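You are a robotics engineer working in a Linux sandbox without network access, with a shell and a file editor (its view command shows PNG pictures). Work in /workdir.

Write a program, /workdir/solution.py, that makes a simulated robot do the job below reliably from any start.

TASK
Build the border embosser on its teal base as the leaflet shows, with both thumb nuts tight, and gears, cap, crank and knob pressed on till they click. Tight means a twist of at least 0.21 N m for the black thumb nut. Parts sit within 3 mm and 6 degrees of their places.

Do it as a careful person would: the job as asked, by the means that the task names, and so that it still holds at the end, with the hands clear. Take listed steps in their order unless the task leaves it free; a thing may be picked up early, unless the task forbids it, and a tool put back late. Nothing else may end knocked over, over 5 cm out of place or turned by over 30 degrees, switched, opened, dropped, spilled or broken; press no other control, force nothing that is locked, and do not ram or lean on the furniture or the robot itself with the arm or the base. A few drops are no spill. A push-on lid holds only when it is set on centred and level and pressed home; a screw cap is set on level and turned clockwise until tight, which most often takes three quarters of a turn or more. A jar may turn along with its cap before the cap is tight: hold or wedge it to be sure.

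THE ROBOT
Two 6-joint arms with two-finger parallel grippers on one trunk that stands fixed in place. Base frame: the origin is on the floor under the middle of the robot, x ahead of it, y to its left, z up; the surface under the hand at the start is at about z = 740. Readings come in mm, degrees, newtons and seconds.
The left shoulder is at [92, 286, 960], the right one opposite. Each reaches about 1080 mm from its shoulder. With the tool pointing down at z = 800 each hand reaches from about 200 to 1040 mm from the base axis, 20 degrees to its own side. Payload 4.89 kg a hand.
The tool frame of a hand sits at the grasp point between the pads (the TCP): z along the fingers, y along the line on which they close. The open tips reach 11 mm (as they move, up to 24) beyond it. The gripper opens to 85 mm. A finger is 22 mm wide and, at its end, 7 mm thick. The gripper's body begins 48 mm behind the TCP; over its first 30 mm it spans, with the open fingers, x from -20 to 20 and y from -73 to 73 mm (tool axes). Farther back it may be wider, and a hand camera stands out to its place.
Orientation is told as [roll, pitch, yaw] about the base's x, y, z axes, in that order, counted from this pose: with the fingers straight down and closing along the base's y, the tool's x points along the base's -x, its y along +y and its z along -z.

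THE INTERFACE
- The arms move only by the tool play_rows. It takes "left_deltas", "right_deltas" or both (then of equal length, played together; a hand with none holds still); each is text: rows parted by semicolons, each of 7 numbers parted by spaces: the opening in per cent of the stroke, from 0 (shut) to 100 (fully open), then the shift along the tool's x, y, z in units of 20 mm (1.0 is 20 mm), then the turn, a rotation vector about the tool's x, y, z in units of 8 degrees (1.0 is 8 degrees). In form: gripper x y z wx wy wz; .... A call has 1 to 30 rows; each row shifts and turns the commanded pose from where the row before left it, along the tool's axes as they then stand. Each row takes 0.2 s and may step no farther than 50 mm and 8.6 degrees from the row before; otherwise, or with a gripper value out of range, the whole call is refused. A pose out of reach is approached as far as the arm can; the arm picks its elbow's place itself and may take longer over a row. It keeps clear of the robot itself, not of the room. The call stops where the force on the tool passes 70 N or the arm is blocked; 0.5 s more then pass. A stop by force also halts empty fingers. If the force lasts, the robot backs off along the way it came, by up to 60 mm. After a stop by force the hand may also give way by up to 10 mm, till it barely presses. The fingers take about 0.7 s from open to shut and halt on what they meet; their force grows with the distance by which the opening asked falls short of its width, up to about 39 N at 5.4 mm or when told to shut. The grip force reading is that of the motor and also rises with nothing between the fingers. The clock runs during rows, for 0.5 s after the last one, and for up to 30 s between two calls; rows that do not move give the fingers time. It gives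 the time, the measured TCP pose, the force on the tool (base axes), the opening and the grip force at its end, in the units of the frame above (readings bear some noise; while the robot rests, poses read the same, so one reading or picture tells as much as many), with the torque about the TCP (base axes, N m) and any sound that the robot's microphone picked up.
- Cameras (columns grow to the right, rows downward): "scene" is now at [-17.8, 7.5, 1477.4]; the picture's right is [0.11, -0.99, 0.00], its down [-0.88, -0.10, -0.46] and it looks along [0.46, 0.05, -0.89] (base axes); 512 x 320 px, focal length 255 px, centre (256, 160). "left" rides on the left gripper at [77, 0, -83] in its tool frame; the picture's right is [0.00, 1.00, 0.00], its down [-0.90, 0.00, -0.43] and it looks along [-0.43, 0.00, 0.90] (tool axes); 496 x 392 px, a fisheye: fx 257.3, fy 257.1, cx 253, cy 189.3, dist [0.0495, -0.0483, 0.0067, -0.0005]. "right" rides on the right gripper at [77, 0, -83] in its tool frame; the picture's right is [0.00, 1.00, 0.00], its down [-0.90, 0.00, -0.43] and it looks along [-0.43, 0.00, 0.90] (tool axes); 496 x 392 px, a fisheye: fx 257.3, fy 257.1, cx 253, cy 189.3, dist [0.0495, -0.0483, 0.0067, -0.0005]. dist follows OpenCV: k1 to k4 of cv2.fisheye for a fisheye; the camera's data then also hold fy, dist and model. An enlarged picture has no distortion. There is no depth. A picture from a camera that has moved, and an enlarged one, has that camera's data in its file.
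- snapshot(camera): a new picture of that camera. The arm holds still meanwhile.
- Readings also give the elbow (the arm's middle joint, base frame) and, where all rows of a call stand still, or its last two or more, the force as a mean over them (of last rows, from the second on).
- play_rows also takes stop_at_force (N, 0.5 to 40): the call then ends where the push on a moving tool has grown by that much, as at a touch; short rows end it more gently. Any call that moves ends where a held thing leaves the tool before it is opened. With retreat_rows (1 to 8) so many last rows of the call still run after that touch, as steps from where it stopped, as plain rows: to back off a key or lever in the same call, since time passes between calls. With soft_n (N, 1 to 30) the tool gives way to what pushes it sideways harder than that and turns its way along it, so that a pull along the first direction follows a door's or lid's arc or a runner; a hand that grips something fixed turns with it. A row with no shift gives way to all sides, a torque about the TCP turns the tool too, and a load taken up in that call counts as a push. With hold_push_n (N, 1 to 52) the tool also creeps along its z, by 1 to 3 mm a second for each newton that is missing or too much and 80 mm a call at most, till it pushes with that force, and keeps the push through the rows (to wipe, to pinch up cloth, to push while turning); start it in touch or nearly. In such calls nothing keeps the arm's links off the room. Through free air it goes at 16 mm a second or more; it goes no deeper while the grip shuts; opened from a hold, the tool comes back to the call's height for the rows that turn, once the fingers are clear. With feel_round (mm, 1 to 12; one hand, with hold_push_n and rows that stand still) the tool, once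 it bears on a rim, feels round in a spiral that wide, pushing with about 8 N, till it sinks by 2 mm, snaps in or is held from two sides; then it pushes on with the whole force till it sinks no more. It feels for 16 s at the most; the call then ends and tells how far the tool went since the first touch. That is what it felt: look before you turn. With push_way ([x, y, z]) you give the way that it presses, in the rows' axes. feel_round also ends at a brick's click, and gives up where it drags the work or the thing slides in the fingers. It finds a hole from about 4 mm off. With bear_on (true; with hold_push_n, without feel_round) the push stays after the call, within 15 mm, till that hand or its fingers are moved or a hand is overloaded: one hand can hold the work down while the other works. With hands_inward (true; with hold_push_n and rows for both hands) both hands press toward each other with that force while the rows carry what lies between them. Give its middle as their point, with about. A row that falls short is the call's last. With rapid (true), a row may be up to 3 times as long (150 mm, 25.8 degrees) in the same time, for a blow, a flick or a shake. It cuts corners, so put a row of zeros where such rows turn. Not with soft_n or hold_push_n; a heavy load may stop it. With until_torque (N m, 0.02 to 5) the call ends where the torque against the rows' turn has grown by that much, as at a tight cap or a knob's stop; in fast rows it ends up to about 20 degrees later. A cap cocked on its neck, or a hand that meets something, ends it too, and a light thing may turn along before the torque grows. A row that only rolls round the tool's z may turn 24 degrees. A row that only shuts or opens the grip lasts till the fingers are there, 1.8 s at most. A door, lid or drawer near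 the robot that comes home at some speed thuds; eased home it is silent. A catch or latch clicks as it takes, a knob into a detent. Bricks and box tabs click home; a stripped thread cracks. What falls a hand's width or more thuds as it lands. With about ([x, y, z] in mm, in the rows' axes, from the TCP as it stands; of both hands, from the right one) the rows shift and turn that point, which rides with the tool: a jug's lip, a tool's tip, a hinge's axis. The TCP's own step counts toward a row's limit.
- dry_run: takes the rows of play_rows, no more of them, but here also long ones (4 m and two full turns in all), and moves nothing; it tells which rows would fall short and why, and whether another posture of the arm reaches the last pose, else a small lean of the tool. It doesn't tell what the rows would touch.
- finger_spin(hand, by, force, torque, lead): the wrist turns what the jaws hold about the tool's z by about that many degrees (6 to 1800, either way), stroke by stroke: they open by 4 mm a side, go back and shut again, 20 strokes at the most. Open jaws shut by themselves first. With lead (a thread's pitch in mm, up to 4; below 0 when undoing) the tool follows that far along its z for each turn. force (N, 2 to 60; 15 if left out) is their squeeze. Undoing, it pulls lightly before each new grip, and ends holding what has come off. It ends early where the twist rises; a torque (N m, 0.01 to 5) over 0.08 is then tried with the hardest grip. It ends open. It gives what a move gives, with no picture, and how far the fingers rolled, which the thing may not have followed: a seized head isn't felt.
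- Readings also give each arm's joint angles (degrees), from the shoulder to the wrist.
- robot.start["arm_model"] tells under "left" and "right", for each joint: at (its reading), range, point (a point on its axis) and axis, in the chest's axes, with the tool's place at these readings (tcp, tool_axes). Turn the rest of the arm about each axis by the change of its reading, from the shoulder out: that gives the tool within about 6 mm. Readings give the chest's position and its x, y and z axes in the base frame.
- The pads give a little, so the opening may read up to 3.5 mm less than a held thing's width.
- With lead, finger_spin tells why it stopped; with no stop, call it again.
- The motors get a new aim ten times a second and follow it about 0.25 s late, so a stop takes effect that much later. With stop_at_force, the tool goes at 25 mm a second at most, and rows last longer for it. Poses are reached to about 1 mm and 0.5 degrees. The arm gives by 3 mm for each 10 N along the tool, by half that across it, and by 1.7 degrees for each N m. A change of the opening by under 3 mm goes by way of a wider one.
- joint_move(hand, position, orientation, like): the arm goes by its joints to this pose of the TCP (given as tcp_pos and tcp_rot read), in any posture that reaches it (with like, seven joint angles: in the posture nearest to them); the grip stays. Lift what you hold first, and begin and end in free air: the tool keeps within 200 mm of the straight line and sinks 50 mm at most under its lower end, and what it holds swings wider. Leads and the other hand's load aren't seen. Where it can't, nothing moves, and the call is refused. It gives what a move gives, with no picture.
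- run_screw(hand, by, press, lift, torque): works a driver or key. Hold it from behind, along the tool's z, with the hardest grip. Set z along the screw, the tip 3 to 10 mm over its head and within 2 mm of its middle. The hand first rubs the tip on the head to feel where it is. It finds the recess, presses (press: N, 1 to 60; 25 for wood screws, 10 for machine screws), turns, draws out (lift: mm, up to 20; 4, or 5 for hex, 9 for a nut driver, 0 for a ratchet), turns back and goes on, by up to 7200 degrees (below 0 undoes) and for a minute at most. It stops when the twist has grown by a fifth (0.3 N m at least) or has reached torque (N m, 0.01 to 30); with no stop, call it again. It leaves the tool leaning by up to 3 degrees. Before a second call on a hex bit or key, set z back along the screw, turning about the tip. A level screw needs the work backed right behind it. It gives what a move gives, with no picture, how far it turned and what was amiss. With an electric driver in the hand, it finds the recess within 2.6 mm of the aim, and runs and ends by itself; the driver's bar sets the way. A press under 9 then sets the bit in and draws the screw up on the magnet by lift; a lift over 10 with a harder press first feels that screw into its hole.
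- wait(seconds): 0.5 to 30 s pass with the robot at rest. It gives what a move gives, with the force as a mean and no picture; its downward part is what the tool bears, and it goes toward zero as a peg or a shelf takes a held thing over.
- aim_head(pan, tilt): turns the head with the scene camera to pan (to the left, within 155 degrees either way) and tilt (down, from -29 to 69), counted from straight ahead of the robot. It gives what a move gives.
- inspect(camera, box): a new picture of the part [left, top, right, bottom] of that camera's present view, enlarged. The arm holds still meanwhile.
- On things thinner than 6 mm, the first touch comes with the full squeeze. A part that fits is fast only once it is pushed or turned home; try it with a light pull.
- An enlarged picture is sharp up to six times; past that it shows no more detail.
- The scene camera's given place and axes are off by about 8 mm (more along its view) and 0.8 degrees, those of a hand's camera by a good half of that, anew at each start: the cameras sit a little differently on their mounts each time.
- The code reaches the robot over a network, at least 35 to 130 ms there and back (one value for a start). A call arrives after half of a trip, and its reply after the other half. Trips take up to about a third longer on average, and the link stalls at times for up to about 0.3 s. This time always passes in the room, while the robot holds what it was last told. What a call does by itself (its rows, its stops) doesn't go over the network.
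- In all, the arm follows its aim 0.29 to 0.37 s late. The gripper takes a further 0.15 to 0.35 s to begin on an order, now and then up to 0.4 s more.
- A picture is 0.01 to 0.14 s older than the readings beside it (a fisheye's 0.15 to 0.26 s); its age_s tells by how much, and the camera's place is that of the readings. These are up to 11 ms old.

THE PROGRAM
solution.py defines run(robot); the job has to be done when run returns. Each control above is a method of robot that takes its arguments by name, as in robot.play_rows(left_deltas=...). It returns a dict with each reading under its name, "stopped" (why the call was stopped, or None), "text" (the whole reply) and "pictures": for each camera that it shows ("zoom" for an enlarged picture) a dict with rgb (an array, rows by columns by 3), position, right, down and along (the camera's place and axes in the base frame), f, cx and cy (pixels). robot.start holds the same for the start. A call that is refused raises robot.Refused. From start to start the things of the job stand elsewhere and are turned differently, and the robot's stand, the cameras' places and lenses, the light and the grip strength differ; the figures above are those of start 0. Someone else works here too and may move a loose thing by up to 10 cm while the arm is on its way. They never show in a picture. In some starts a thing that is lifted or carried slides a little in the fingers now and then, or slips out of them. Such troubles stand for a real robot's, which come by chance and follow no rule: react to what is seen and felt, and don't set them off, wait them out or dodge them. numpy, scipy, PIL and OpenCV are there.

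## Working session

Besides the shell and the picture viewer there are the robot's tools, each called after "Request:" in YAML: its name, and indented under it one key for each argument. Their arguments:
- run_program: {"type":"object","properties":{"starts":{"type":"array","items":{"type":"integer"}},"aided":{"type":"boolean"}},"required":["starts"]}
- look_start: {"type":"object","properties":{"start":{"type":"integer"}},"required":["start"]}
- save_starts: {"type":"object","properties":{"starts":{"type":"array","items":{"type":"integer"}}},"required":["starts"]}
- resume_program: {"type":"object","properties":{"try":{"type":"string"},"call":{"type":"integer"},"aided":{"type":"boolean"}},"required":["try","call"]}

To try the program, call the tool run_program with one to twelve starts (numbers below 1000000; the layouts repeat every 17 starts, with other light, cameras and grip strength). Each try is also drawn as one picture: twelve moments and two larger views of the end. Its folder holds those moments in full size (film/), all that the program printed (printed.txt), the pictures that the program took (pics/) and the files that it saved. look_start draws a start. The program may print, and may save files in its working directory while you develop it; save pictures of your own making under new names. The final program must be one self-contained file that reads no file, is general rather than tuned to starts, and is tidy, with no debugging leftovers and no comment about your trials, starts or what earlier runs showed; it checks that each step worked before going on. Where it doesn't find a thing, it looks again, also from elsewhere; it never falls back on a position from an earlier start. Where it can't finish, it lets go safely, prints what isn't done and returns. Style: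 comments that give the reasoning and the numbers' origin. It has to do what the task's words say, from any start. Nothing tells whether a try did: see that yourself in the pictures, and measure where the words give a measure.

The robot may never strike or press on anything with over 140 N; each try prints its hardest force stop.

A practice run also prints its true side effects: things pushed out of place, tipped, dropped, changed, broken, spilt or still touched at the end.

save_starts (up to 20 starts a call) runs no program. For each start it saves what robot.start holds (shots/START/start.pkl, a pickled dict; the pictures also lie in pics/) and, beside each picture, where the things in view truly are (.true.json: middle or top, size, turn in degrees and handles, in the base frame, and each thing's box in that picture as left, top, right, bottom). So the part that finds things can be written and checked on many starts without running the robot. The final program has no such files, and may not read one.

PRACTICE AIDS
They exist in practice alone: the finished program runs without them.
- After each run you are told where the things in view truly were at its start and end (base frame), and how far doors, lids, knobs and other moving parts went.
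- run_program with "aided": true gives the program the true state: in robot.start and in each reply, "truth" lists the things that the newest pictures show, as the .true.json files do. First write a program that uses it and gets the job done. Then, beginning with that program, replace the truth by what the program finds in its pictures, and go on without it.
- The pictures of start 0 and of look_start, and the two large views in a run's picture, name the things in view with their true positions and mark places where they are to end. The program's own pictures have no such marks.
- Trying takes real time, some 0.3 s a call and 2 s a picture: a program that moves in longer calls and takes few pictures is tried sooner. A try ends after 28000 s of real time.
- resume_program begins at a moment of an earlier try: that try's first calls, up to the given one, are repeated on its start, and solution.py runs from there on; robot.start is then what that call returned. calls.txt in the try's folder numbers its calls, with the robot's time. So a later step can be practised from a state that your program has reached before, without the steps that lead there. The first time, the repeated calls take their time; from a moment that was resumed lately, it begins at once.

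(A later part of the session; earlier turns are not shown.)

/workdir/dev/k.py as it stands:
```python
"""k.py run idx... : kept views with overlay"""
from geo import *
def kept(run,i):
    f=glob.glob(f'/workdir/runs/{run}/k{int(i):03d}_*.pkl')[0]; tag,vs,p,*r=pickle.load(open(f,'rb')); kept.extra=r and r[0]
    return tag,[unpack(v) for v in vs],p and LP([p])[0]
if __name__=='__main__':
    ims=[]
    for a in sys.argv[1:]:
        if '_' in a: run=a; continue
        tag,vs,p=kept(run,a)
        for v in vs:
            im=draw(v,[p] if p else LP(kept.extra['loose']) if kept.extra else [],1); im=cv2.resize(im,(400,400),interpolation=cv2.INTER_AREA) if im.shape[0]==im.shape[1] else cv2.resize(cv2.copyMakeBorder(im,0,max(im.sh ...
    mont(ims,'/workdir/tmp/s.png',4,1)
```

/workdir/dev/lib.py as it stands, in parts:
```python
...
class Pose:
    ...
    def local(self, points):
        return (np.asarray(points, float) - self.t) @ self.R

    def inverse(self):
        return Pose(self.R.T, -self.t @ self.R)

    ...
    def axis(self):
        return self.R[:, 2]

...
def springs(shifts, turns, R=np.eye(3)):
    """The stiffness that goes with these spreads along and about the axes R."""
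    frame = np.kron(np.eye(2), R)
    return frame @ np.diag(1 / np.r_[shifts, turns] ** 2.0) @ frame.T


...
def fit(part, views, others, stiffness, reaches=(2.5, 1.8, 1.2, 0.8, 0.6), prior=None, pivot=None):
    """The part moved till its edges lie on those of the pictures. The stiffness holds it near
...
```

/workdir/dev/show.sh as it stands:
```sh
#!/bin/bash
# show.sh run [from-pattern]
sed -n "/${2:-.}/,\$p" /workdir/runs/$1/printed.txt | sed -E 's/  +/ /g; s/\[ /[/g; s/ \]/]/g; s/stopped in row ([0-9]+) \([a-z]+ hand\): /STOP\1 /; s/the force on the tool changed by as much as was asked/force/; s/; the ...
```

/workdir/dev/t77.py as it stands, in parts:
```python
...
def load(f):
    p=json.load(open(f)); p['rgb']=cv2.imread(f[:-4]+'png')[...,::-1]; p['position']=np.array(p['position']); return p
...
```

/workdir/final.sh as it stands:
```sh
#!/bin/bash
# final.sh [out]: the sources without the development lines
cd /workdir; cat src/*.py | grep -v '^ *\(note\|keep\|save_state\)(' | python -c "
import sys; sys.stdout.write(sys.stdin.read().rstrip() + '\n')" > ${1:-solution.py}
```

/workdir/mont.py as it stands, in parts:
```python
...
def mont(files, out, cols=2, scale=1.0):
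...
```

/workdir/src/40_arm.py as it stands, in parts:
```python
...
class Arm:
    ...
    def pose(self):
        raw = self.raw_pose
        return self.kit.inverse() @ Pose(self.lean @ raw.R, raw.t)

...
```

Request:
run_program:
  starts: [180,1020,177,184,2,3,5,6]

```text
start 180: the program ran to its end; ended at 804 s after 522 calls; force stops 0; side effects: none; picture: runs/039_start180/film.png
truly, at the start (base frame, mm): bronze bush middle [578.0, 353.0, 747.0], turned -115.0 degrees; bronze bush middle [546.0, 50.0, 747.0], turned -2.0 degrees; bronze bush middle [545.0, 277.0, 747.0], turned -106.0 degrees; bronze bush middle [583.0, -242.0, 748.0], turned -144.0 degrees; brass pattern roller middle [673.0, 210.0, 806.0], turned -141.0 degrees; black pressure roller middle [667.0, -161.0, 802.0], turned -60.0 degrees; white strip guide middle [809.0, 197.0, 775.0], turned 179.0 degrees; spacer tube middle [565.0, 321.0, 749.0], turned 80.0 degrees; white strip guide middle [808.0, -310.0, 764.0], turned -127.0 degrees; spacer tube middle [565.0, -93.0, 749.0], turned 85.0 degrees; teal bridge plate middle [647.0, 30.0, 764.0], turned -90.0 degrees; black thumb nut middle [573.0, -4.0, 749.0], turned -48.0 degrees; black thumb nut middle [869.0, -112.0, 754.0], turned -90.0 degrees; orange gear middle [703.0, -268.0, 759.0], turned -6.0 degrees; yellow gear middle [747.0, 337.0, 759.0], turned 72.0 degrees; black spindle cap middle [679.0, 424.0, 746.0], turned 54.0 degrees
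truly, at the end (base frame, mm): bronze bush middle [578.0, 353.0, 747.0], turned -115.0 degrees; bronze bush middle [777.0, 14.0, 765.0], turned -68.0 degrees; bronze bush middle [777.0, 46.0, 765.0], turned 177.0 degrees; bronze bush middle [583.0, -242.0, 748.0], turned -144.0 degrees; brass pattern roller middle [777.0, 46.0, 814.0], turned -141.0 degrees; black pressure roller middle [777.0, 15.0, 810.0], turned 0.0 degrees; white strip guide middle [744.0, 30.0, 782.0], turned 90.0 degrees; spacer tube middle [777.0, -40.0, 793.0], turned 135.0 degrees; white strip guide middle [810.0, 30.0, 782.0], turned -90.0 degrees; spacer tube middle [778.0, 100.0, 793.0], turned 174.0 degrees; teal bridge plate middle [776.0, 30.0, 824.0], turned -90.0 degrees; black thumb nut middle [573.0, -4.0, 749.0], turned -48.0 degrees; black thumb nut middle [869.0, -112.0, 754.0], turned -90.0 degrees; orange gear middle [703.0, -268.0, 759.0], turned -6.0 degrees; yellow gear middle [747.0, 337.0, 759.0], turned 72.0 degrees; black spindle cap middle [679.0, 424.0, 746.0], turned 54.0 degrees

start 1020: the program ran to its end; ended at 670 s after 452 calls; force stops 0; side effects: none; picture: runs/039_start1020/film.png
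truly, at the start (base frame, mm): bronze bush middle [507.0, 404.0, 748.0], turned 169.0 degrees; bronze bush middle [251.0, -59.0, 758.0], turned -64.0 degrees; bronze bush middle [211.0, 59.0, 747.0], turned -14.0 degrees; bronze bush middle [197.0, -159.0, 747.0], turned -167.0 degrees; brass pattern roller middle [366.0, 415.0, 795.0], turned -118.0 degrees; black pressure roller middle [531.0, 166.0, 755.0], turned 4.0 degrees; white strip guide middle [436.0, 450.0, 764.0], turned -95.0 degrees; spacer tube middle [516.0, 295.0, 766.0], turned -156.0 degrees; white strip guide middle [397.0, -75.0, 775.0], turned 91.0 degrees; spacer tube middle [251.0, 47.0, 777.0], turned -71.0 degrees; teal bridge plate middle [297.0, 80.0, 764.0], turned -90.0 degrees; black thumb nut middle [206.0, 345.0, 749.0], turned -80.0 degrees; black thumb nut middle [514.0, -99.0, 754.0], turned 76.0 degrees; orange gear middle [428.0, -225.0, 759.0], turned -94.0 degrees; yellow gear middle [258.0, 232.0, 759.0], turned 15.0 degrees; black spindle cap middle [208.0, 182.0, 746.0], turned 63.0 degrees
truly, at the end (base frame, mm): bronze bush middle [507.0, 404.0, 748.0], turned 170.0 degrees; bronze bush middle [197.0, -159.0, 747.0], turned -167.0 degrees; brass pattern roller middle [428.0, 96.0, 814.0], turned -177.0 degrees; black pressure roller middle [428.0, 65.0, 810.0], turned 177.0 degrees; white strip guide middle [460.0, 80.0, 782.0], turned -90.0 degrees; spacer tube middle [427.0, 150.0, 793.0], turned 171.0 degrees; white strip guide middle [394.0, 80.0, 782.0], turned 90.0 degrees; spacer tube middle [426.0, 10.0, 793.0], turned -111.0 degrees; teal bridge plate middle [428.0, 80.0, 824.0], turned -90.0 degrees; black thumb nut middle [206.0, 345.0, 749.0], turned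 -80.0 degrees; black thumb nut middle [514.0, -99.0, 754.0], turned 76.0 degrees; orange gear middle [428.0, -225.0, 759.0], turned -94.0 degrees; yellow gear middle [258.0, 232.0, 759.0], turned 15.0 degrees; black spindle cap middle [208.0, 182.0, 746.0], turned 63.0 degrees; silver crank middle [369.0, -259.0, 759.0], turned 125.0 degrees; red crank knob middle [323.0, 244.0, 768.0], turned -17.0 degrees

start 177: the program ran to its end; ended at 1219 s after 830 calls; force stops 0; side effects: none; picture: runs/039_start177/film.png
truly, at the start (base frame, mm): bronze bush middle [251.0, 36.0, 747.0], turned 105.0 degrees; bronze bush middle [273.0, 118.0, 747.0], turned -24.0 degrees; bronze bush middle [561.0, 296.0, 748.0], turned -26.0 degrees; bronze bush middle [406.0, -324.0, 747.0], turned -175.0 degrees; brass pattern roller middle [496.0, 154.0, 806.0], turned 143.0 degrees; black pressure roller middle [251.0, -193.0, 791.0], turned 113.0 degrees; white strip guide middle [413.0, 380.0, 764.0], turned 123.0 degrees; spacer tube middle [379.0, 324.0, 777.0], turned 76.0 degrees; white strip guide middle [253.0, 2.0, 746.0], turned -102.0 degrees; spacer tube middle [550.0, -134.0, 777.0], turned -36.0 degrees; teal bridge plate middle [347.0, 30.0, 764.0], turned -90.0 degrees; black thumb nut middle [274.0, 219.0, 754.0], turned 88.0 degrees; black thumb nut middle [562.0, 79.0, 751.0], turned -56.0 degrees; orange gear middle [253.0, -99.0, 748.0], turned -145.0 degrees; yellow gear middle [335.0, 387.0, 748.0], turned -85.0 degrees; black spindle cap middle [455.0, 265.0, 757.0], turned 172.0 degrees
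truly, at the end (base frame, mm): bronze bush middle [477.0, 46.0, 827.0], turned 112.0 degrees; bronze bush middle [477.0, 46.0, 765.0], turned -81.0 degrees; bronze bush middle [477.0, 14.0, 827.0], turned -97.0 degrees; bronze bush middle [477.0, 14.0, 765.0], turned -88.0 degrees; brass pattern roller middle [477.0, 46.0, 814.0], turned 129.0 degrees; black pressure roller middle [477.0, 14.0, 810.0], turned -171.0 degrees; white strip guide middle [510.0, 30.0, 782.0], turned 90.0 degrees; spacer tube middle [476.0, 100.0, 793.0], turned 26.0 degrees; white strip guide middle [444.0, 30.0, 782.0], turned 90.0 degrees; spacer tube middle [477.0, -39.0, 793.0], turned -6.0 degrees; teal bridge plate middle [476.0, 30.0, 824.0], turned -90.0 degrees; black thumb nut middle [274.0, 219.0, 754.0], turned 88.0 degrees; black thumb nut middle [562.0, 79.0, 751.0], turned -56.0 degrees; orange gear middle [253.0, -99.0, 748.0], turned -145.0 degrees; yellow gear middle [335.0, 387.0, 748.0], turned -85.0 degrees; black spindle cap middle [455.0, 265.0, 757.0], turned 172.0 degrees

start 184: the program ran to its end; ended at 625 s after 418 calls; force stops 0; side effects: none; picture: runs/039_start184/film.png
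truly, at the start (base frame, mm): bronze bush middle [312.0, -37.0, 747.0], turned -167.0 degrees; bronze bush middle [344.0, 36.0, 758.0], turned 40.0 degrees; bronze bush middle [610.0, 324.0, 747.0], turned 56.0 degrees; bronze bush middle [312.0, -130.0, 747.0], turned 12.0 degrees; brass pattern roller middle [308.0, 137.0, 795.0], turned 169.0 degrees; black pressure roller middle [502.0, -238.0, 802.0], turned -170.0 degrees; white strip guide middle [456.0, 288.0, 775.0], turned 115.0 degrees; spacer tube middle [404.0, 287.0, 777.0], turned -64.0 degrees; white strip guide middle [621.0, -190.0, 764.0], turned -100.0 degrees; spacer tube middle [614.0, -259.0, 766.0], turned 167.0 degrees; teal bridge plate middle [397.0, -20.0, 764.0], turned -90.0 degrees; black thumb nut middle [315.0, 286.0, 749.0], turned 30.0 degrees; black thumb nut middle [530.0, -176.0, 760.0], turned 136.0 degrees; orange gear middle [613.0, -124.0, 755.0], turned -164.0 degrees; yellow gear middle [480.0, 342.0, 748.0], turned 132.0 degrees; black spindle cap middle [426.0, 173.0, 757.0], turned -116.0 degrees
truly, at the end (base frame, mm): bronze bush middle [312.0, -37.0, 747.0], turned -167.0 degrees; bronze bush middle [527.0, -36.0, 765.0], turned -14.0 degrees; bronze bush middle [527.0, -4.0, 765.0], turned -24.0 degrees; bronze bush middle [312.0, -130.0, 747.0], turned 12.0 degrees; brass pattern roller middle [526.0, -4.0, 814.0], turned 169.0 degrees; black pressure roller middle [526.0, -36.0, 810.0], turned -95.0 degrees; white strip guide middle [494.0, -20.0, 782.0], turned 90.0 degrees; spacer tube middle [527.0, 50.0, 793.0], turned -109.0 degrees; white strip guide middle [560.0, -20.0, 782.0], turned -90.0 degrees; spacer tube middle [527.0, -90.0, 793.0],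 turned -163.0 degrees; teal bridge plate middle [527.0, -20.0, 824.0], turned -90.0 degrees; black thumb nut middle [315.0, 286.0, 749.0], turned 30.0 degrees; black thumb nut middle [530.0, -176.0, 760.0], turned 136.0 degrees; orange gear middle [613.0, -124.0, 754.0], turned -164.0 degrees; yellow gear middle [480.0, 342.0, 748.0], turned 132.0 degrees; black spindle cap middle [426.0, 173.0, 757.0], turned -116.0 degrees

start 2: the program ran to its end; ended at 891 s after 611 calls; force stops 0; side effects: none; picture: runs/039_start2/film.png
truly, at the start (base frame, mm): bronze bush middle [628.0, 303.0, 747.0], turned -36.0 degrees; bronze bush middle [406.0, -359.0, 747.0], turned -178.0 degrees; bronze bush middle [397.0, 118.0, 758.0], turned -177.0 degrees; bronze bush middle [616.0, -174.0, 747.0], turned -24.0 degrees; brass pattern roller middle [469.0, 330.0, 795.0], turned -137.0 degrees; black pressure roller middle [326.0, 20.0, 791.0], turned -21.0 degrees; white strip guide middle [306.0, 130.0, 764.0], turned 121.0 degrees; spacer tube middle [393.0, 171.0, 777.0], turned -168.0 degrees; white strip guide middle [585.0, -262.0, 775.0], turned -56.0 degrees; spacer tube middle [565.0, -372.0, 749.0], turned 174.0 degrees; teal bridge plate middle [397.0, -20.0, 764.0], turned -90.0 degrees; black thumb nut middle [380.0, 223.0, 760.0], turned -38.0 degrees; black thumb nut middle [659.0, -299.0, 749.0], turned 29.0 degrees; orange gear middle [317.0, -56.0, 748.0], turned -19.0 degrees; yellow gear middle [508.0, 176.0, 759.0], turned 104.0 degrees; black spindle cap middle [306.0, 233.0, 746.0], turned -47.0 degrees
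truly, at the end (base frame, mm): bronze bush middle [527.0, -4.0, 765.0], turned -82.0 degrees; bronze bush middle [453.0, -400.0, 748.0], turned -89.0 degrees; bronze bush middle [397.0, 118.0, 758.0], turned -177.0 degrees; bronze bush middle [527.0, -36.0, 765.0], turned 56.0 degrees; brass pattern roller middle [526.0, -4.0, 814.0], turned -177.0 degrees; black pressure roller middle [527.0, -35.0, 810.0], turned -66.0 degrees; white strip guide middle [560.0, -20.0, 782.0], turned 90.0 degrees; spacer tube middle [527.0, 50.0, 793.0], turned 165.0 degrees; white strip guide middle [494.0, -20.0, 782.0], turned -90.0 degrees; spacer tube middle [527.0, -90.0, 793.0], turned -171.0 degrees; teal bridge plate middle [528.0, -20.0, 824.0], turned -90.0 degrees; black thumb nut middle [380.0, 223.0, 760.0], turned -38.0 degrees; black thumb nut middle [659.0, -299.0, 749.0], turned 29.0 degrees; orange gear middle [317.0, -56.0, 748.0], turned -19.0 degrees; yellow gear middle [508.0, 176.0, 759.0], turned 104.0 degrees; black spindle cap middle [306.0, 233.0, 746.0], turned -47.0 degrees

start 3: the program ran to its end; ended at 1077 s after 791 calls; force stops 0; side effects: none; picture: runs/039_start3/film.png
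truly, at the start (base frame, mm): bronze bush middle [549.0, 341.0, 758.0], turned 81.0 degrees; bronze bush middle [467.0, -278.0, 747.0], turned -93.0 degrees; bronze bush middle [282.0, 280.0, 750.0], turned 116.0 degrees; bronze bush middle [350.0, -215.0, 758.0], turned -73.0 degrees; brass pattern roller middle [561.0, 278.0, 795.0], turned 41.0 degrees; black pressure roller middle [451.0, -134.0, 802.0], turned -116.0 degrees; white strip guide middle [340.0, 446.0, 764.0], turned -156.0 degrees; spacer tube middle [386.0, 398.0, 777.0], turned -156.0 degrees; white strip guide middle [261.0, 20.0, 764.0], turned 30.0 degrees; spacer tube middle [460.0, -39.0, 777.0], turned 177.0 degrees; teal bridge plate middle [347.0, 80.0, 764.0], turned -90.0 degrees; black thumb nut middle [342.0, -107.0, 760.0], turned -148.0 degrees; black thumb nut middle [562.0, 45.0, 751.0], turned -102.0 degrees; orange gear middle [261.0, -51.0, 748.0], turned 7.0 degrees; yellow gear middle [271.0, 370.0, 748.0], turned -38.0 degrees; black spindle cap middle [250.0, 210.0, 746.0], turned 43.0 degrees
truly, at the end (base frame, mm): bronze bush middle [477.0, 96.0, 765.0], turned 67.0 degrees; bronze bush middle [282.0, 280.0, 750.0], turned 116.0 degrees; bronze bush middle [350.0, -215.0, 758.0], turned -73.0 degrees; brass pattern roller middle [477.0, 95.0, 814.0], turned 11.0 degrees; black pressure roller middle [477.0, 64.0, 810.0], turned -41.0 degrees; white strip guide middle [444.0, 80.0, 782.0], turned 90.0 degrees; spacer tube middle [477.0, 10.0, 793.0], turned 144.0 degrees; white strip guide middle [510.0, 80.0, 782.0], turned 90.0 degrees; spacer tube middle [477.0, 151.0, 793.0], turned 176.0 degrees; teal bridge plate middle [419.0, 139.0, 772.0], turned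 -116.0 degrees; black thumb nut middle [342.0, -107.0, 760.0], turned -147.0 degrees; black thumb nut middle [562.0, 45.0, 751.0], turned -102.0 degrees; orange gear middle [261.0, -51.0, 748.0], turned 7.0 degrees; yellow gear middle [271.0, 370.0, 748.0], turned -38.0 degrees; black spindle cap middle [250.0, 210.0, 746.0], turned 43.0 degrees; silver crank middle [276.0, 121.0, 759.0], turned -47.0 degrees

start 5: the program ran to its end; ended at 819 s after 553 calls; force stops 0; side effects: none; picture: runs/039_start5/film.png
truly, at the start (base frame, mm): bronze bush middle [193.0, -52.0, 747.0], turned 119.0 degrees; bronze bush middle [513.0, -62.0, 747.0], turned 131.0 degrees; bronze bush middle [193.0, 141.0, 747.0], turned -175.0 degrees; bronze bush middle [440.0, -181.0, 758.0], turned 12.0 degrees; brass pattern roller middle [379.0, 326.0, 795.0], turned -84.0 degrees; black pressure roller middle [407.0, -299.0, 766.0], turned -22.0 degrees; white strip guide middle [430.0, 237.0, 775.0], turned -112.0 degrees; spacer tube middle [474.0, 335.0, 749.0], turned 7.0 degrees; white strip guide middle [513.0, -182.0, 764.0], turned 85.0 degrees; spacer tube middle [248.0, 53.0, 777.0], turned 12.0 degrees; teal bridge plate middle [297.0, -20.0, 764.0], turned -90.0 degrees; black thumb nut middle [482.0, 153.0, 760.0], turned 170.0 degrees; black thumb nut middle [210.0, -282.0, 749.0], turned -127.0 degrees; orange gear middle [388.0, -194.0, 759.0], turned -151.0 degrees; yellow gear middle [396.0, 119.0, 759.0], turned -159.0 degrees; black spindle cap middle [483.0, 220.0, 757.0], turned -105.0 degrees
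truly, at the end (base frame, mm): bronze bush middle [427.0, -36.0, 765.0], turned -154.0 degrees; bronze bush middle [513.0, -62.0, 747.0], turned 131.0 degrees; bronze bush middle [193.0, 141.0, 747.0], turned -175.0 degrees; bronze bush middle [427.0, -3.0, 765.0], turned -28.0 degrees; brass pattern roller middle [427.0, -3.0, 814.0], turned -132.0 degrees; black pressure roller middle [427.0, -36.0, 810.0], turned 167.0 degrees; white strip guide middle [394.0, -20.0, 782.0], turned -90.0 degrees; spacer tube middle [427.0, -89.0, 793.0], turned -25.0 degrees; white strip guide middle [460.0, -19.0, 782.0], turned 90.0 degrees; spacer tube middle [427.0, 51.0, 793.0], turned 43.0 degrees; teal bridge plate middle [427.0, -20.0, 824.0], turned -90.0 degrees; black thumb nut middle [482.0, 153.0, 760.0], turned 170.0 degrees; black thumb nut middle [210.0, -282.0, 749.0], turned -127.0 degrees; orange gear middle [388.0, -194.0, 759.0], turned -151.0 degrees; yellow gear middle [396.0, 119.0, 759.0], turned -159.0 degrees; black spindle cap middle [483.0, 220.0, 757.0], turned -105.0 degrees

start 6: the program ran to its end; ended at 768 s after 504 calls; force stops 0; side effects: none; picture: runs/039_start6/film.png
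truly, at the start (base frame, mm): bronze bush middle [285.0, 23.0, 748.0], turned -162.0 degrees; bronze bush middle [305.0, -255.0, 758.0], turned 57.0 degrees; bronze bush middle [367.0, 131.0, 758.0], turned 46.0 degrees; bronze bush middle [470.0, -187.0, 758.0], turned 18.0 degrees; brass pattern roller middle [558.0, -61.0, 795.0], turned 82.0 degrees; black pressure roller middle [523.0, -453.0, 755.0], turned -178.0 degrees; white strip guide middle [404.0, 217.0, 775.0], turned 6.0 degrees; spacer tube middle [562.0, 42.0, 766.0], turned -12.0 degrees; white strip guide middle [530.0, -194.0, 775.0], turned 39.0 degrees; spacer tube middle [247.0, -343.0, 766.0], turned -86.0 degrees; teal bridge plate middle [347.0, -70.0, 764.0], turned -90.0 degrees; black thumb nut middle [464.0, -262.0, 760.0], turned 103.0 degrees; black thumb nut middle [577.0, -316.0, 749.0], turned -143.0 degrees; orange gear middle [380.0, -396.0, 756.0], turned 20.0 degrees; yellow gear middle [479.0, 116.0, 759.0], turned 131.0 degrees; black spindle cap middle [293.0, 183.0, 757.0], turned 178.0 degrees
truly, at the end (base frame, mm): bronze bush middle [285.0, 23.0, 748.0], turned -162.0 degrees; bronze bush middle [477.0, -86.0, 765.0], turned 132.0 degrees; bronze bush middle [477.0, -54.0, 765.0], turned 21.0 degrees; bronze bush middle [470.0, -187.0, 758.0], turned 18.0 degrees; brass pattern roller middle [477.0, -54.0, 814.0], turned 83.0 degrees; black pressure roller middle [477.0, -87.0, 810.0], turned -49.0 degrees; white strip guide middle [444.0, -70.0, 782.0], turned -90.0 degrees; spacer tube middle [477.0, 0.0, 793.0], turned -12.0 degrees; white strip guide middle [510.0, -69.0, 782.0], turned 90.0 degrees; spacer tube middle [477.0, -140.0, 793.0], turned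 -10.0 degrees; teal bridge plate middle [477.0, -70.0, 824.0], turned -90.0 degrees; black thumb nut middle [464.0, -262.0, 760.0], turned 103.0 degrees; black thumb nut middle [577.0, -316.0, 749.0], turned -143.0 degrees; orange gear middle [380.0, -396.0, 756.0], turned 20.0 degrees; yellow gear middle [479.0, 116.0, 759.0], turned 131.0 degrees; black spindle cap middle [293.0, 183.0, 757.0], turned 178.0 degrees
```

```bash
cd /workdir; grep -h "peak MB" runs/039_*/printed.txt | awk '{print $NF}' | sort -n | tail -2; for s in 180 1020 184 2 5 6; do echo "#### $s"; dev/show.sh 039_start$s "step 8" 150 | grep -v -E "gate|gripped|hover|in hand \[|sighted|seated|in seat|peak|Traceback|File|\^\^|raise|step\(\)|see_through|Not done|Stopped|Trouble: end" | head -24; done
```

```text
325
325
#### 180
 910 k62 === step 8 bridge after call 467
 925 k63 examined bridge [-129.96 -0.09 24.34] 1 [('bridge', array([-0.1 , 0.01, -0.5]), 0, 0.96, 0.93)]
 925 k63 plan right True 38 0 2.0 5 1.36
 986 k70 === step 9 left bush in the bridge after call 516
 986 k70 hand left [-327.54 410.9 418.69] [0.5 -1.1 0.3] 23.6
 986 k70 hand right [-0.39 -1.19 173.91] [0.4 -0.4 0.5] 43.9
#### 1020
 848 k54 === step 8 bridge after call 403
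 864 k55 examined bridge [-130. 0. 24.] 0 [('bridge', array([0.03, -0.58, 0.7]), 0, 0.95, 0.94)]
 864 k55 plan right True 38 0 2.0 5 1.25
 920 k62 === step 9 left bush in the bridge after call 446
 920 k62 hand left [23.04 360.57 419.61] [-0.2 -0.3 -0.4] 23.2
 920 k62 hand right [0.53 2.3 174.62] [-0.6 0.3 -0.4] 43.9
#### 184
 808 k50 === step 8 bridge after call 368
 824 k51 examined bridge [-130. 0. 24.] 0 [('bridge', array([0.12, -0.11, -0.23]), 0, 0.98, 0.96)]
 824 k51 plan left True 38 0 2.0 5 1.3
 876 k58 === step 9 left bush in the bridge after call 412
 876 k58 hand left [0.52 1.27 173.57] [-0.6 -1.1 -0.7] 43.6
 876 k58 hand right [-74.14 -421.98 417.78] [1.7 -0.6 0.3] 23.9
#### 2
 869 k60 === step 8 bridge after call 449
 884 k61 examined bridge [-129.97 0.19 24.02] 0 [('bridge', array([0.03, 0.13, -0.45]), 0, 0.98, 0.95)]
 884 k61 plan left True 38 0 2.0 5 1.3
 904 k63 heard: thud False
 905 k63 DROPPED ON PURPOSE -70 35
bridge: let go
 905 k63 hand left [-69.24 35.67 185.01] [0.4 -0.3 1.2] 45.9
 905 k63 hand right [-76.08 -418.7 421.56] [-0.9 -0.4 -1.] 23.2
 905 k63 look round [-69.24 35.67 185.01]
 919 k64 marks 126 135
 919 k64 base [-0.2 0.05 -0.] 0.06
 924 k66 fallen []
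 933 k67 examined bridge [-73.3 35.44 24.59] 30 [('bridge', array([-0.44, 0.35, 0.75]), 30, 0.91, 0.94)]
 934 k67 plan left True 38 0 5.0 2.5 8.74
 953 k69 DROPPED ON PURPOSE -58 42
bridge: let go
 953 k69 hand left [-58.93 27.58 190.11] [0.2 -0.2 -0.3] 46.8
 953 k69 hand right [-76.18 -419. 421.56] [0.8 0.4 0.5] 23.2
 953 k69 look round [-58.93 27.58 190.11]
 966 k70 marks 177 184
 966 k70 base [-0.06 0.07 -0.] 0.04
 971 k72 fallen []
 982 k73 examined bridge [-100.01 39.03 22.01] 22 [('bridge', array([-0.48, -0.01, -0.32]), 21, 0.95, 0.94)]
 1021 k73 nudge bridge [-100.49 39.02 21.69] [0. 66. 0.] [-100.49 -65.64 45.57] 180.0 2.03
#### 5
 873 k60 === step 8 bridge after call 435
 884 k61 examined bridge [-130. 0. 24.] 0 [('bridge', array([-0.01, 0.17, 0.46]), 0, 0.98, 0.96)]
 884 k61 plan left True 38 0 2.0 5 1.25
 907 k63 DROPPED ON PURPOSE -22 25
bridge: let go
 907 k63 hand left [-22.91 25.16 186.1] [0.2 -0.4 0.] 46.7
 907 k63 hand right [26.54 -420.04 416.57] [0.3 -0.5 0.7] 23.8
 907 k63 look round [-22.91 25.16 186.1]
 921 k64 marks 177 186
 921 k64 base [0.06 0.21 -0.] -0.0
 926 k66 fallen []
 934 k67 examined bridge [-85.03 37.4 16.14] 0 [('bridge', array([-0.4 , 0.04, -0.22]), 0, 0.96, 0.95)]
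 944 k67 nudge bridge [-85.43 37.44 15.92] [0. 66. 0.] [-85.43 -66.69 37.71] 180.0 2.23
 961 k67 nudged [0.49 64.32 -1.11] [1. -0.5 -0.7]
 989 k69 examined bridge [-85.24 95.13 15.82] 0 [('bridge', array([0.19, -0.18, 0.26]), 0, 0.98, 0.94)]
 989 k69 plan right True 38 0 2.0 5 2.51
 1046 k76 === step 9 left bush in the bridge after call 547
 1046 k76 hand left [25.67 457.91 421.4] [0.1 -0.1 -0.1] 85.0
 1046 k76 hand right [0.73 12.18 175.67] [-0.1 -0.2 0.1] 44.8
#### 6
 884 k57 === step 8 bridge after call 413
 897 k58 examined bridge [-130. 0. 24.] 0 [('bridge', array([0.03, 0.08, 0.27]), 0, 0.98, 0.97)]
 897 k58 plan left True 38 0 2.0 5 1.25
 920 k60 DROPPED ON PURPOSE -6 6
bridge: let go
 920 k60 hand left [-5.22 6.46 188.29] [-0.6 0.1 -0.6] 45.6
 920 k60 hand right [-27.3 -371.51 417.42] [-0.1 0.1 0.3] 13.9
 920 k60 look round [-5.22 6.46 188.29]
 935 k61 marks 175 188
 935 k61 base [0.18 0.17 0.] -0.02
 941 k63 fallen []
 954 k64 examined bridge [-132.07 8.72 25.13] 1 [('bridge', array([0.16, -0.03, -0.78]), 0, 0.98, 0.96)]
 954 k64 plan left True 38 0 2.0 5 1.26
 1013 k71 === step 9 left bush in the bridge after call 498
 1013 k71 hand left [1.18 0.65 173.79] [0.2 -0. -0.1] 43.5
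 1013 k71 hand right [-27.2 -371.41 417.42] [-0.2 0.1 -0.5] 13.9
```

```bash
cd /workdir && dev/show.sh 039_start3 "step 8" 190 | grep -v -E "peak|Traceback|File|\^\^|raise" | head -70
```

```text
 847 k54 === step 8 bridge after call 412
 862 k55 examined bridge [-130. 0. 24.] 0 [('bridge', array([0.07, -0.28, -0.18]), 0, 0.95, 0.98)]
 862 k55 plan right True 38 0 2.0 5 1.25
 867 k55 hover [0.05 -0.16 0.24] 0.95
 874 k56 gripped 38 37.9 42.2 [0.76 0.47 0.25] [-0.2 -2. 2.]
 879 k56 in hand [0.05 -0.3 0.32] 0.04 0.96 0.97 37.9
 885 k57 DROPPED ON PURPOSE -45 50
bridge: let go
 885 k57 hand left [-27.87 360.03 420.41] [0.5 0.1 -0.1] 23.2
 885 k57 hand right [-44.93 48.62 187.6] [-1.3 -0.2 -0.4] 45.7
 885 k57 look round [-44.93 48.62 187.6]
 900 k58 marks 151 188
 900 k58 base [0.02 -0.06 0.] -0.04
 905 k59 in seat [-0.22 -0.13 3.54] 0.99 0.25 0.5 -603.32
 905 k60 fallen []
bridge: no bridge is to be seen
 1059 k66 hand left [-28.07 361.13 420.41] [1.4 -0.3 -0.3] 85.2
 1059 k66 hand right [-8.64 -177.46 280.4] [0.3 -0.5 -0.5] 85.1
 1059 k66 look round [-8.64 -177.46 280.4]
 1074 k67 marks 151 187
 1074 k67 base [-0.01 -0.04 0.] -0.02
 1079 k68 in seat [-0.11 -0.21 2.45] 0.97 0.25 0.5 -600.05
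 1079 k69 fallen []
bridge: no bridge is to be seen
Stopped: the bridge could not be put in.
 step()
 self.see_through(seat)
<run_path>.Trouble: the bridge could not be put in
 1229 k75 hand left [-25.97 359.83 418.41] [-1. 0.7 0.2] 85.2
 1229 k75 hand right [-8.54 -178.96 279.7] [-0.8 -0.1 -0.5] 85.1
Not done: bridge, left bush in the bridge, right bush in the bridge, left thumb nut, right thumb nut, orange gear, yellow gear, cap, crank, knob.
```

```bash
cd /workdir/dev && ls ../runs/039_start3/*.pkl | tail -32 | xargs -n1 basename | tr '\n' ' '; python3 k.py 039_start3 58 60 2>&1 | tail -3; python3 - <<'E'
from k import *
ims=[]
for i in (58,59,60):
    tag,vs,p=kept('039_start3',i); print(i,tag,len(vs))
    ims+=[cv2.resize(v.rgb[...,::-1],(400,400)) for v in vs[:2]]
mont(ims,'/workdir/tmp/s.png',3,1)
E
grep "peak MB" ../runs/039_start3/printed.txt ../runs/039_start177/printed.txt | awk '{print $NF}' | tr '\n' ' '; cd ..; dev/show.sh 039_start177 "step 9" 170 | grep -v -E "gate|hover|in hand \[|sighted|seated|in seat|peak|Traceback|File|\^\^|raise|step\(\)|see_through|Not done|Stopped|Trouble: end" | head -40
```

```text
k053_hand.pkl k054_seat.pkl k055_update.pkl k056_hover.pkl k057_hand.pkl k058_update.pkl k059_base.pkl k060_seat.pkl k061_update.pkl k062_update.pkl k063_update.pkl k064_update.pkl k065_update.pkl k066_update.pkl k067_update.pkl k068_base.pkl k069_seat.pkl k070_update.pkl k071_update.pkl k072_update.pkl k073_update.pkl k074_update.pkl k075_update.pkl state0.pkl state1.pkl state2.pkl state3.pkl state4.pkl state5.pkl state6.pkl state7.pkl state8.pkl 58 update 2
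59 base 2
60 seat 2
323 323 323 323 323 323 323 323 10) 324 324 324 324 324 324 324 324 324 324 324  1104 k77 === step 9 left bush in the bridge after call 579
 1113 k78 examined bush [-225.76 6.19 7.55] 0 [('bush', array([0.17, -0.19, 0.04]), 0, 0.93, 0.9)]
 1114 k78 plan left True 20.8 0 9.5 5 3.3
 1122 k79 gripped 20.8 20.4 39.1 [-1.4 -0.14 0.09] [-0.2 0.3 0.2]
 1164 k82 felt [-0.79 0.1 -0.37]
 1176 k84 === step 10 right bush in the bridge after call 620
 1184 k85 examined bush [84.22 265.42 8.49] 63 [('bush', array([0.16, 0.44, 0.04]), 63, 0.91, 0.95)]
 1184 k85 plan left False 20.8 45 6.46 5 3.51
 1195 k86 gripped 20.8 17.5 38.5 [1.23 -0.12 -3.88] [1.2 0.3 7.1]
 STOP 638 play_rows {} STOP4 the held thing left the tool (rebased)
right bush in the bridge: the bush has left the grip
 1197 k86 hand left [97.98 268.36 45.88] [0.4 -0.2 -0.4] 0.1
 1197 k86 hand right [-29.28 -470.06 418.39] [-0.2 -0.7 0.2] 44.7
 1200 k86 look round [97.98 268.36 45.88]
 1215 k87 marks 120 123
 1215 k87 base [0.2 0.03 -0.] 0.02
 1220 k89 fallen []
 1230 k90 examined bush [84.5 266.5 8.57] 63 [('bush', array([-0.29, 0.31, -0.03]), 63, 0.91, 0.98)]
 1231 k90 plan left False 20.8 30 6.32 5 5.23
 1239 k91 gripped 20.8 20.0 38.9 [-0.25 -0.02 0.14] [1. 0.5 1.3]
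 1242 k92 aside [9.96 419.98 2.] 0.0
 1248 k92 in hand SLID [-7.69 0.23 5.42] -63.97 0.6 0.8 20.0
 1248 k93 aside [9.96 419.98 2.] 0.0
 1252 k93 in hand SLID [0.89 0.86 4.23] 9.92 0.52 0.85 20.0
 1252 k94 aside [9.96 419.98 2.] 0.0
 1260 k95 set down [0.79 -0.04 -5.9]
 1269 k96 examined bush [10.79 419.84 3.61] 0 [('bush', array([0.61, -3.03, 3.79]), 63, 0.94, 0.98)]
 1270 k96 plan left False 20.8 30 5.35 5 3.25
 1277 k97 gripped 20.8 21.1 39.1 [-1.03 -0.14 0.25] [0.6 1.1 -0.2]
 1280 k98 aside [-50.04 160. 13.] 0.0
 1285 k98 in hand SLID [-2.48 -0.14 1.6] -26.42 0.64 0.79 21.1
 1285 k99 aside [-90.04 419.98 2.] 0.0
 1293 k100 set down [-0.32 0.01 -5.]
 1301 k101 examined bush [-90.34 420.04 4.5] 0 [('bush', array([1.49, 1.31, 4.01]), 63, 0.92, 0.97)]
 1302 k101 plan left False 20.8 30 5.55 5 3.14
 1309 k102 gripped 20.8 20.6 38.6 [0.07 0.04 -0.09] [0.8 -0.5 0.1]
 1312 k103 aside [9.96 419.98 2.] 0.0
 1317 k103 in hand SLID [-2.18 0.3 1.33] -23.84 0.6 0.73 20.6
 1317 k104 aside [9.96 419.98 2.] 0.0
 1324 k105 set down [-0.21 0.48 -2.47]
```

View /workdir/tmp/s.png

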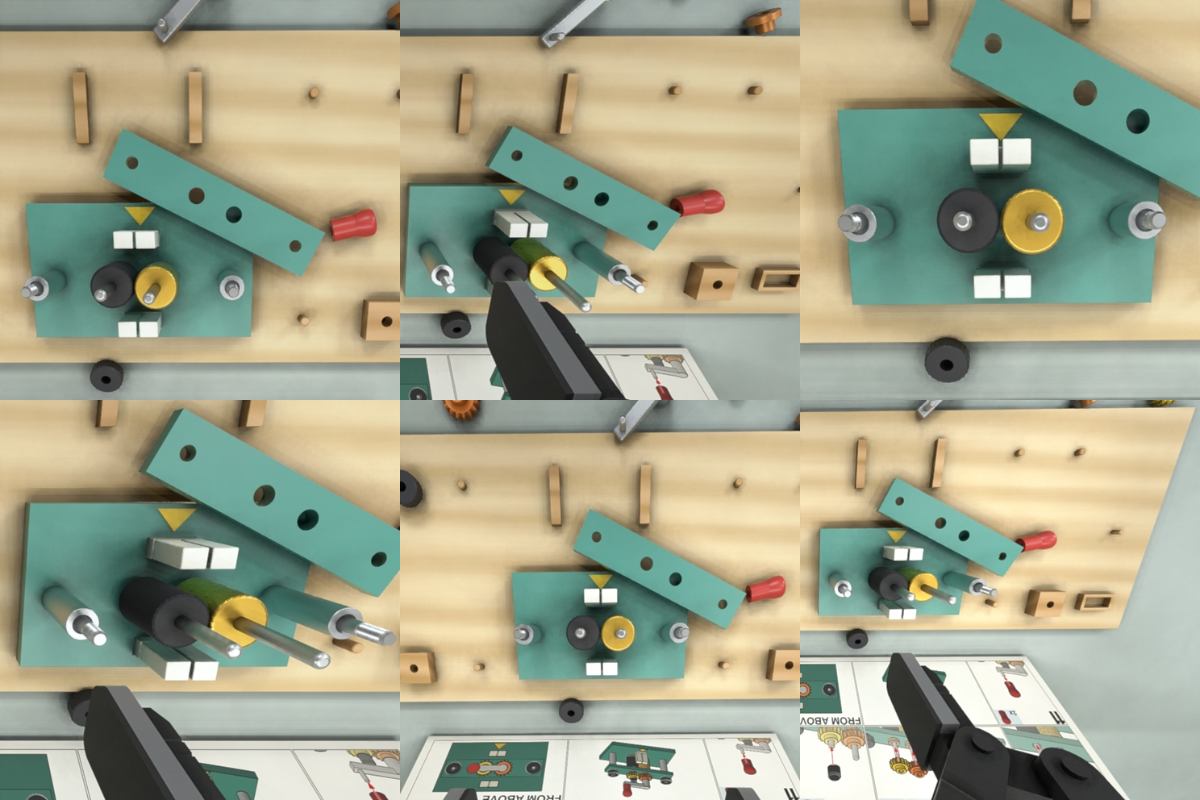

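```bash
cd /workdir; dev/show.sh 039_start177 "k105 set down" 170 | grep -v -E "gate|hover|sighted|seated|in seat|peak|Traceback|File|\^\^|raise|step\(\)|see_through|Not done|Stopped|Trouble: end" | head -44; cd dev; python3 k.py 039_start177 91 92 93 94 97 98 99 102 103 104 85 2>&1 | tail -3; cp ../tmp/s.png ../tmp/s2.png
```

```text
(no output)
```

```bash
cd /workdir; dev/show.sh 039_start177 "k105 *set down" 170 | grep -v -E "gate|hover|sighted|seated|in seat|peak|Traceback|File|\^\^|raise|step\(\)|see_through|Not done|Stopped|Trouble: end" | head -44
```

```text
 1324 k105 set down [-0.21 0.48 -2.47]
 1333 k106 examined bush [9.9 420.47 7.04] 0 [('bush', array([-2.92, -1.44, 0.54]), 0, 0.93, 0.91)]
 1333 k106 plan left True 20.8 0 9.5 5 3.32
 1341 k107 gripped 20.8 21.0 38.7 [-0.15 0.07 -0.13] [0.8 0.9 0.]
 1344 k107 in hand [0.19 0.32 0.08] 0.07 0.94 0.98 21.0
 1351 k109 in hand [0.17 -0.69 0.13] 0.09 0.95 0.97 21.0
right bush in the bridge: the bush has left the grip
 1377 k110 hand left [0.24 -15.96 117.98] [-0. -0.3 1.3] 7.3
 1377 k110 hand right [-27.78 -470.76 420.29] [-0.1 -0.1 0.4] 85.0
 1380 k110 look round [0.24 -15.96 117.98]
 1398 k111 marks 117 123
 1398 k111 base [0.31 -0.07 -0.] 0.04
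 1402 k113 fallen [(array([-0.16, -16.03, 87.15]), 1, np.float64(0.96), 121)]
 1402 k113 === step 11 left thumb nut after call 828
 1402 k113 hand left [-26.9 408.16 420.88] [-0.4 -0.2 0.8] 85.4
 1402 k113 hand right [3.45 109.04 250.29] [0.4 -0.1 -0.4] 85.0
```

View /workdir/tmp/s2.png

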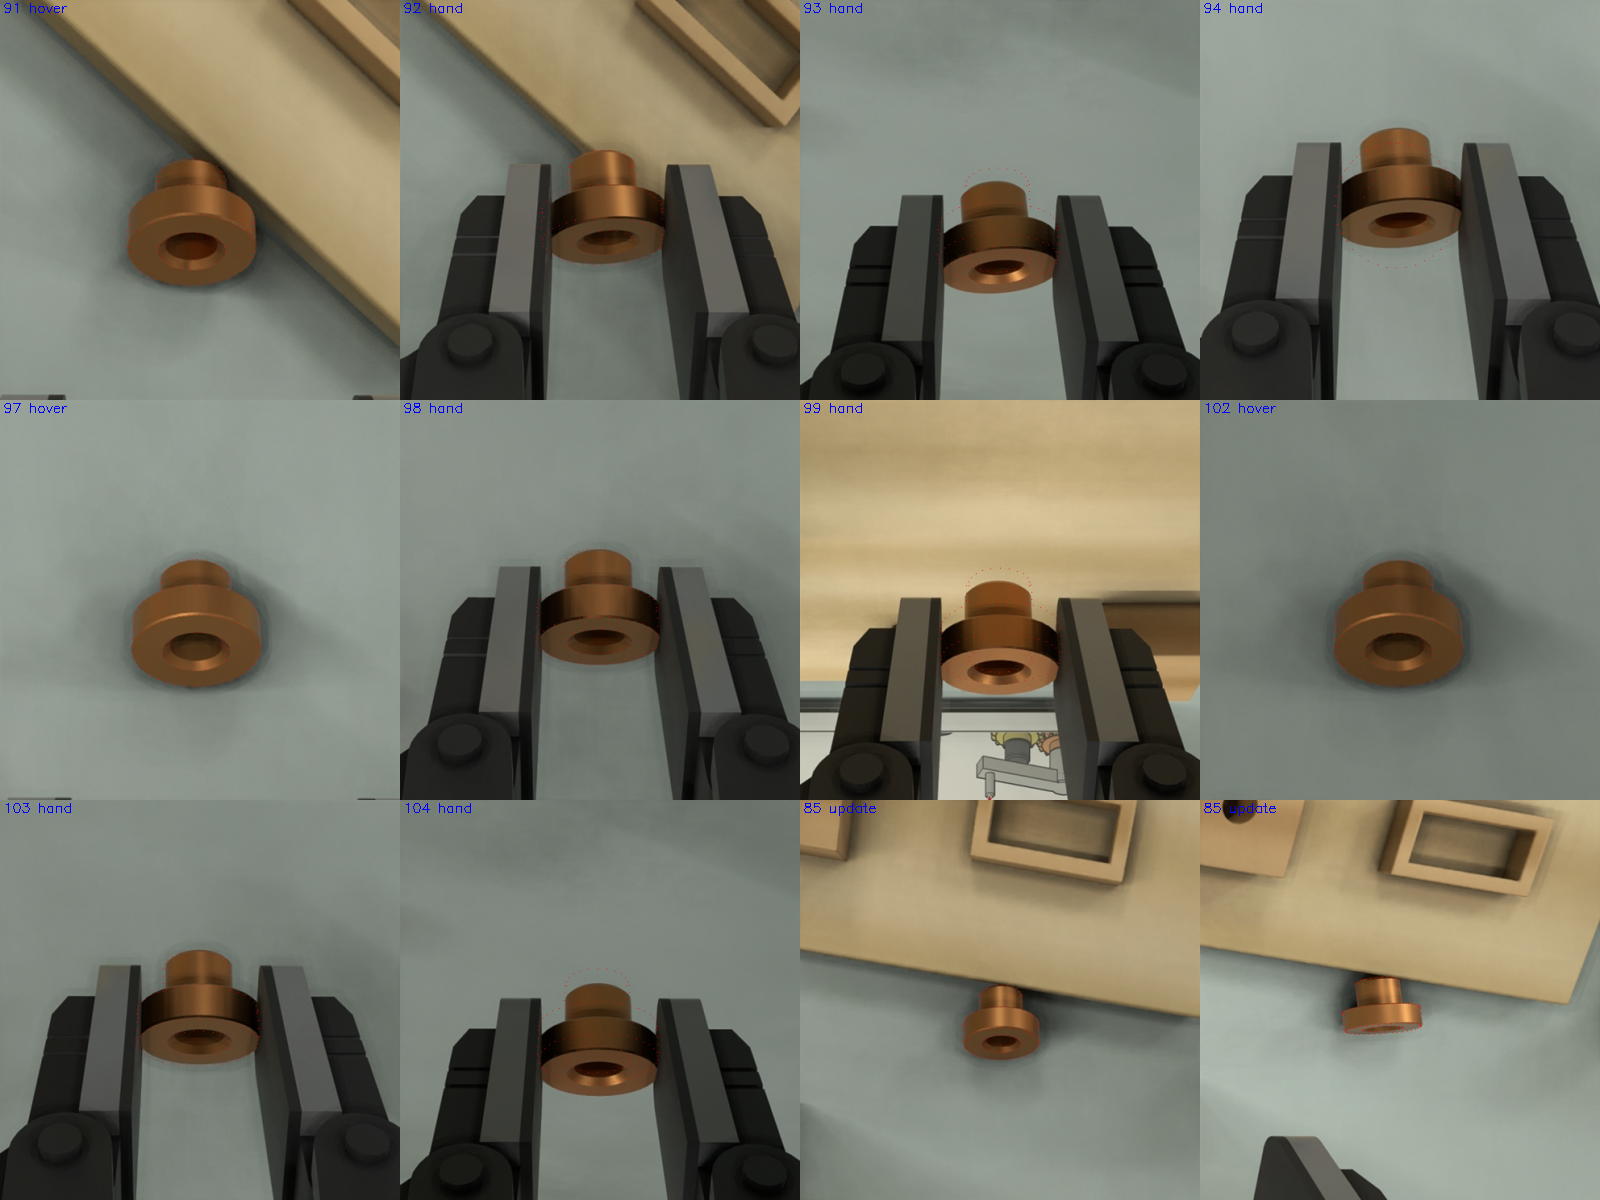

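```bash
cd /workdir; dev/show.sh 039_start177 "k91 *gripped" 170 | grep -E "in hand|calib" | head -12; grep -E "calib" runs/039_start177/printed.txt | cut -c1-200; grep -n "def camera_pose" -B32 -A14 src/40_arm.py | cut -d- -f2- | head -70; cd dev; python3 - <<'E'
from k import *
for i in (92,93,94,98,99,103,104):
    tag,vs,p=kept('039_start177',i); v=vs[0]; tool=v.blockers[0].pose
    rel=tool.inverse()@v.pose; load=tool.inverse()@p.pose
    q=fit(p,[v],[],springs((3,3,3),(10,10,10)),(2.5,1.8,1.2,.8,.6))
    print(i,'cam',rel.t,'load',tool.local(p.centre),load.axis,'| free fit',tool.local(q.centre),q.pose.axis@tool.R,round(q.sharp,2),'tilt',round(180-tool.tilt), 'centre',v.centre,v.f)
E
```

```text
 1242 k91 in hand [-0.02 0.64 0.05] 0.22 0.9 0.92 20.0
 1248 k92 in hand SLID [-7.69 0.23 5.42] -63.97 0.6 0.8 20.0
 1252 k93 in hand SLID [0.89 0.86 4.23] 9.92 0.52 0.85 20.0
 1256 k94 in hand [-0.02 0.61 -0.] -0.06 0.57 0.79 20.0
 1280 k97 in hand [-0.09 0.46 -0.09] -0.03 0.95 0.91 21.1
 1285 k98 in hand SLID [-2.48 -0.14 1.6] -26.42 0.64 0.79 21.1
 1290 k99 in hand [0.2 0.45 1.76] 0.07 0.63 0.81 21.1
 1312 k102 in hand [0.17 0.41 0.21] 0.08 0.96 0.91 20.6
 1317 k103 in hand SLID [-2.18 0.3 1.33] -23.84 0.6 0.73 20.6
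 1320 k104 in hand [0.4 0.19 0.35] -0.02 0.6 0.78 20.6
 1344 k107 in hand [0.19 0.32 0.08] 0.07 0.94 0.98 21.0
 1351 k109 in hand [0.17 -0.69 0.13] 0.09 0.95 0.97 21.0
   20 k0 calibrated left 7 [0.34 0.19 0.23 0.19 0.23 0.19 0.18] [476.44  29.96 742.52] [-0.02 -0.03  0.14] [  6.47  -5.11 -12.48  -0.     0.27  -0.16]
   55 k0 calibrated right 7 [0.15 0.17 0.2  0.22 0.15 0.21 0.27] [477.36  30.16 739.71] [ 0.05 -0.09  0.19] [ 4.69 -2.06  2.07 -0.24 -0.27  0.67]
        path = [*path, *[path[-1] if path else Pose(self.pose.R, self.aimed_at)] * rest]
        for first in range(0, len(path), 30):
            if first and np.linalg.norm(self.pose.t - path[first - 1].t) > 10:
                return "it fell short"
            reply = self.call("play_rows", **self.rows(path[first:first + 30]), **options)
            if reply["stopped"]:
                return reply["stopped"]
        if not options.keys() & {"hold_push_n", "soft_n"}:
            self.aim = aim
        return None

    def line(self, goal, rest=0, step=45, **options):
        return self.play(blend(self.pose, goal, step, 8.4), rest, **options)

    def push(self, force, path=(), **options):
        """Presses straight down with this force, while the hand stands or follows the path."""
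        return self.play(path, rest=0 if path else 3, hold_push_n=force,
                         push_way=[float(v) for v in -self.pose.R[2]], **options)

    def settle(self, goal, within, axes=(1, 1, 1)):
        """Makes up for the error with which the hand has stopped, along these axes."""
        for _ in range(3):
            if np.linalg.norm((self.pose.t - goal.t) * axes) > within:
                self.aim = None
                self.line(goal, rest=1)

    def set_fingers(self, opening):
        """The first row lasts till the fingers are there; the second lets them come to rest."""
        self.opening = opening
        self.play([], rest=1)
        self.play([], rest=1)

303:    def camera_pose(self, picture, raw):
        """Where the hand camera truly was, in the kit's frame."""
        tool = self.lean @ raw.R
        axes = tool @ turn(self.mount[3:]) @ raw.R.T @ given_axes(picture)
        tcp = picture["position"] - raw.R @ CAMERA.t + self.bias
        return self.kit.inverse() @ Pose(axes, tcp + tool @ (CAMERA.t + self.mount[:3]))

    def aimed(self, target, R, distance, off_axis=(0, 0)):
        """The tool's pose from which the camera sees target at these angles right and down."""
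        way = CAMERA.R @ unit([*np.tan(np.radians(off_axis)), 1])
        return Pose(R, target - R @ (CAMERA.t + self.mount[:3] + distance * way))

    def look(self, target, size):
        """An enlarged picture, about size mm wide at the target."""
        lens = self.robot.start["pictures"][self.side]
92 cam [ 84.04  -4.37 -94.72] load [-0.03  0.   26.41] [-0.5   0.   -0.87] | free fit [-0.5   0.63 27.12] [-0.51  0.07 -0.86] 0.95 tilt 35 centre [220.4  78.1] 1031.2
93 cam [ 81.75  -4.78 -95.51] load [-0.05  0.   26.45] [-0.5   0.   -0.86] | free fit [-3.75 -0.14 29.38] [-0.59  0.07 -0.81] 0.75 tilt 30 centre [210.  117.6] 1018.4
94 cam [ 84.02  -4.58 -94.62] load [-7.74  0.   31.87] [ 0.56  0.   -0.83] | free fit [-5.15  0.8  32.5 ] [ 0.55 -0.03 -0.84] 0.59 tilt 34 centre [210.1  44.1] 1090.2
98 cam [ 83.98  -4.87 -94.93] load [ 1.75 -0.   24.6 ] [-0.5  -0.   -0.87] | free fit [ 1.77  0.47 24.35] [-0.5  -0.   -0.87] 0.95 tilt 33 centre [209.9  82.7] 1015.3
99 cam [ 81.73  -5.31 -95.61] load [ 1.65 -0.   24.51] [-0.5   0.   -0.87] | free fit [-0.53 -0.23 23.76] [-0.5  -0.   -0.87] 0.93 tilt 30 centre [210.  122.9] 1000.9
103 cam [ 84.1   -4.93 -94.58] load [ 1.39  0.   24.74] [-0.5  -0.   -0.87] | free fit [ 0.98  0.46 25.77] [-0.5  -0.01 -0.87] 0.96 tilt 33 centre [210.3  80.9] 1017.4
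104 cam [ 81.59  -4.79 -95.38] load [ 1.57 -0.   24.95] [-0.5   0.   -0.87] | free fit [-1.5   0.25 24.97] [-0.5  -0.01 -0.87] 0.94 tilt 30 centre [209.8 123.4] 1003.0
```

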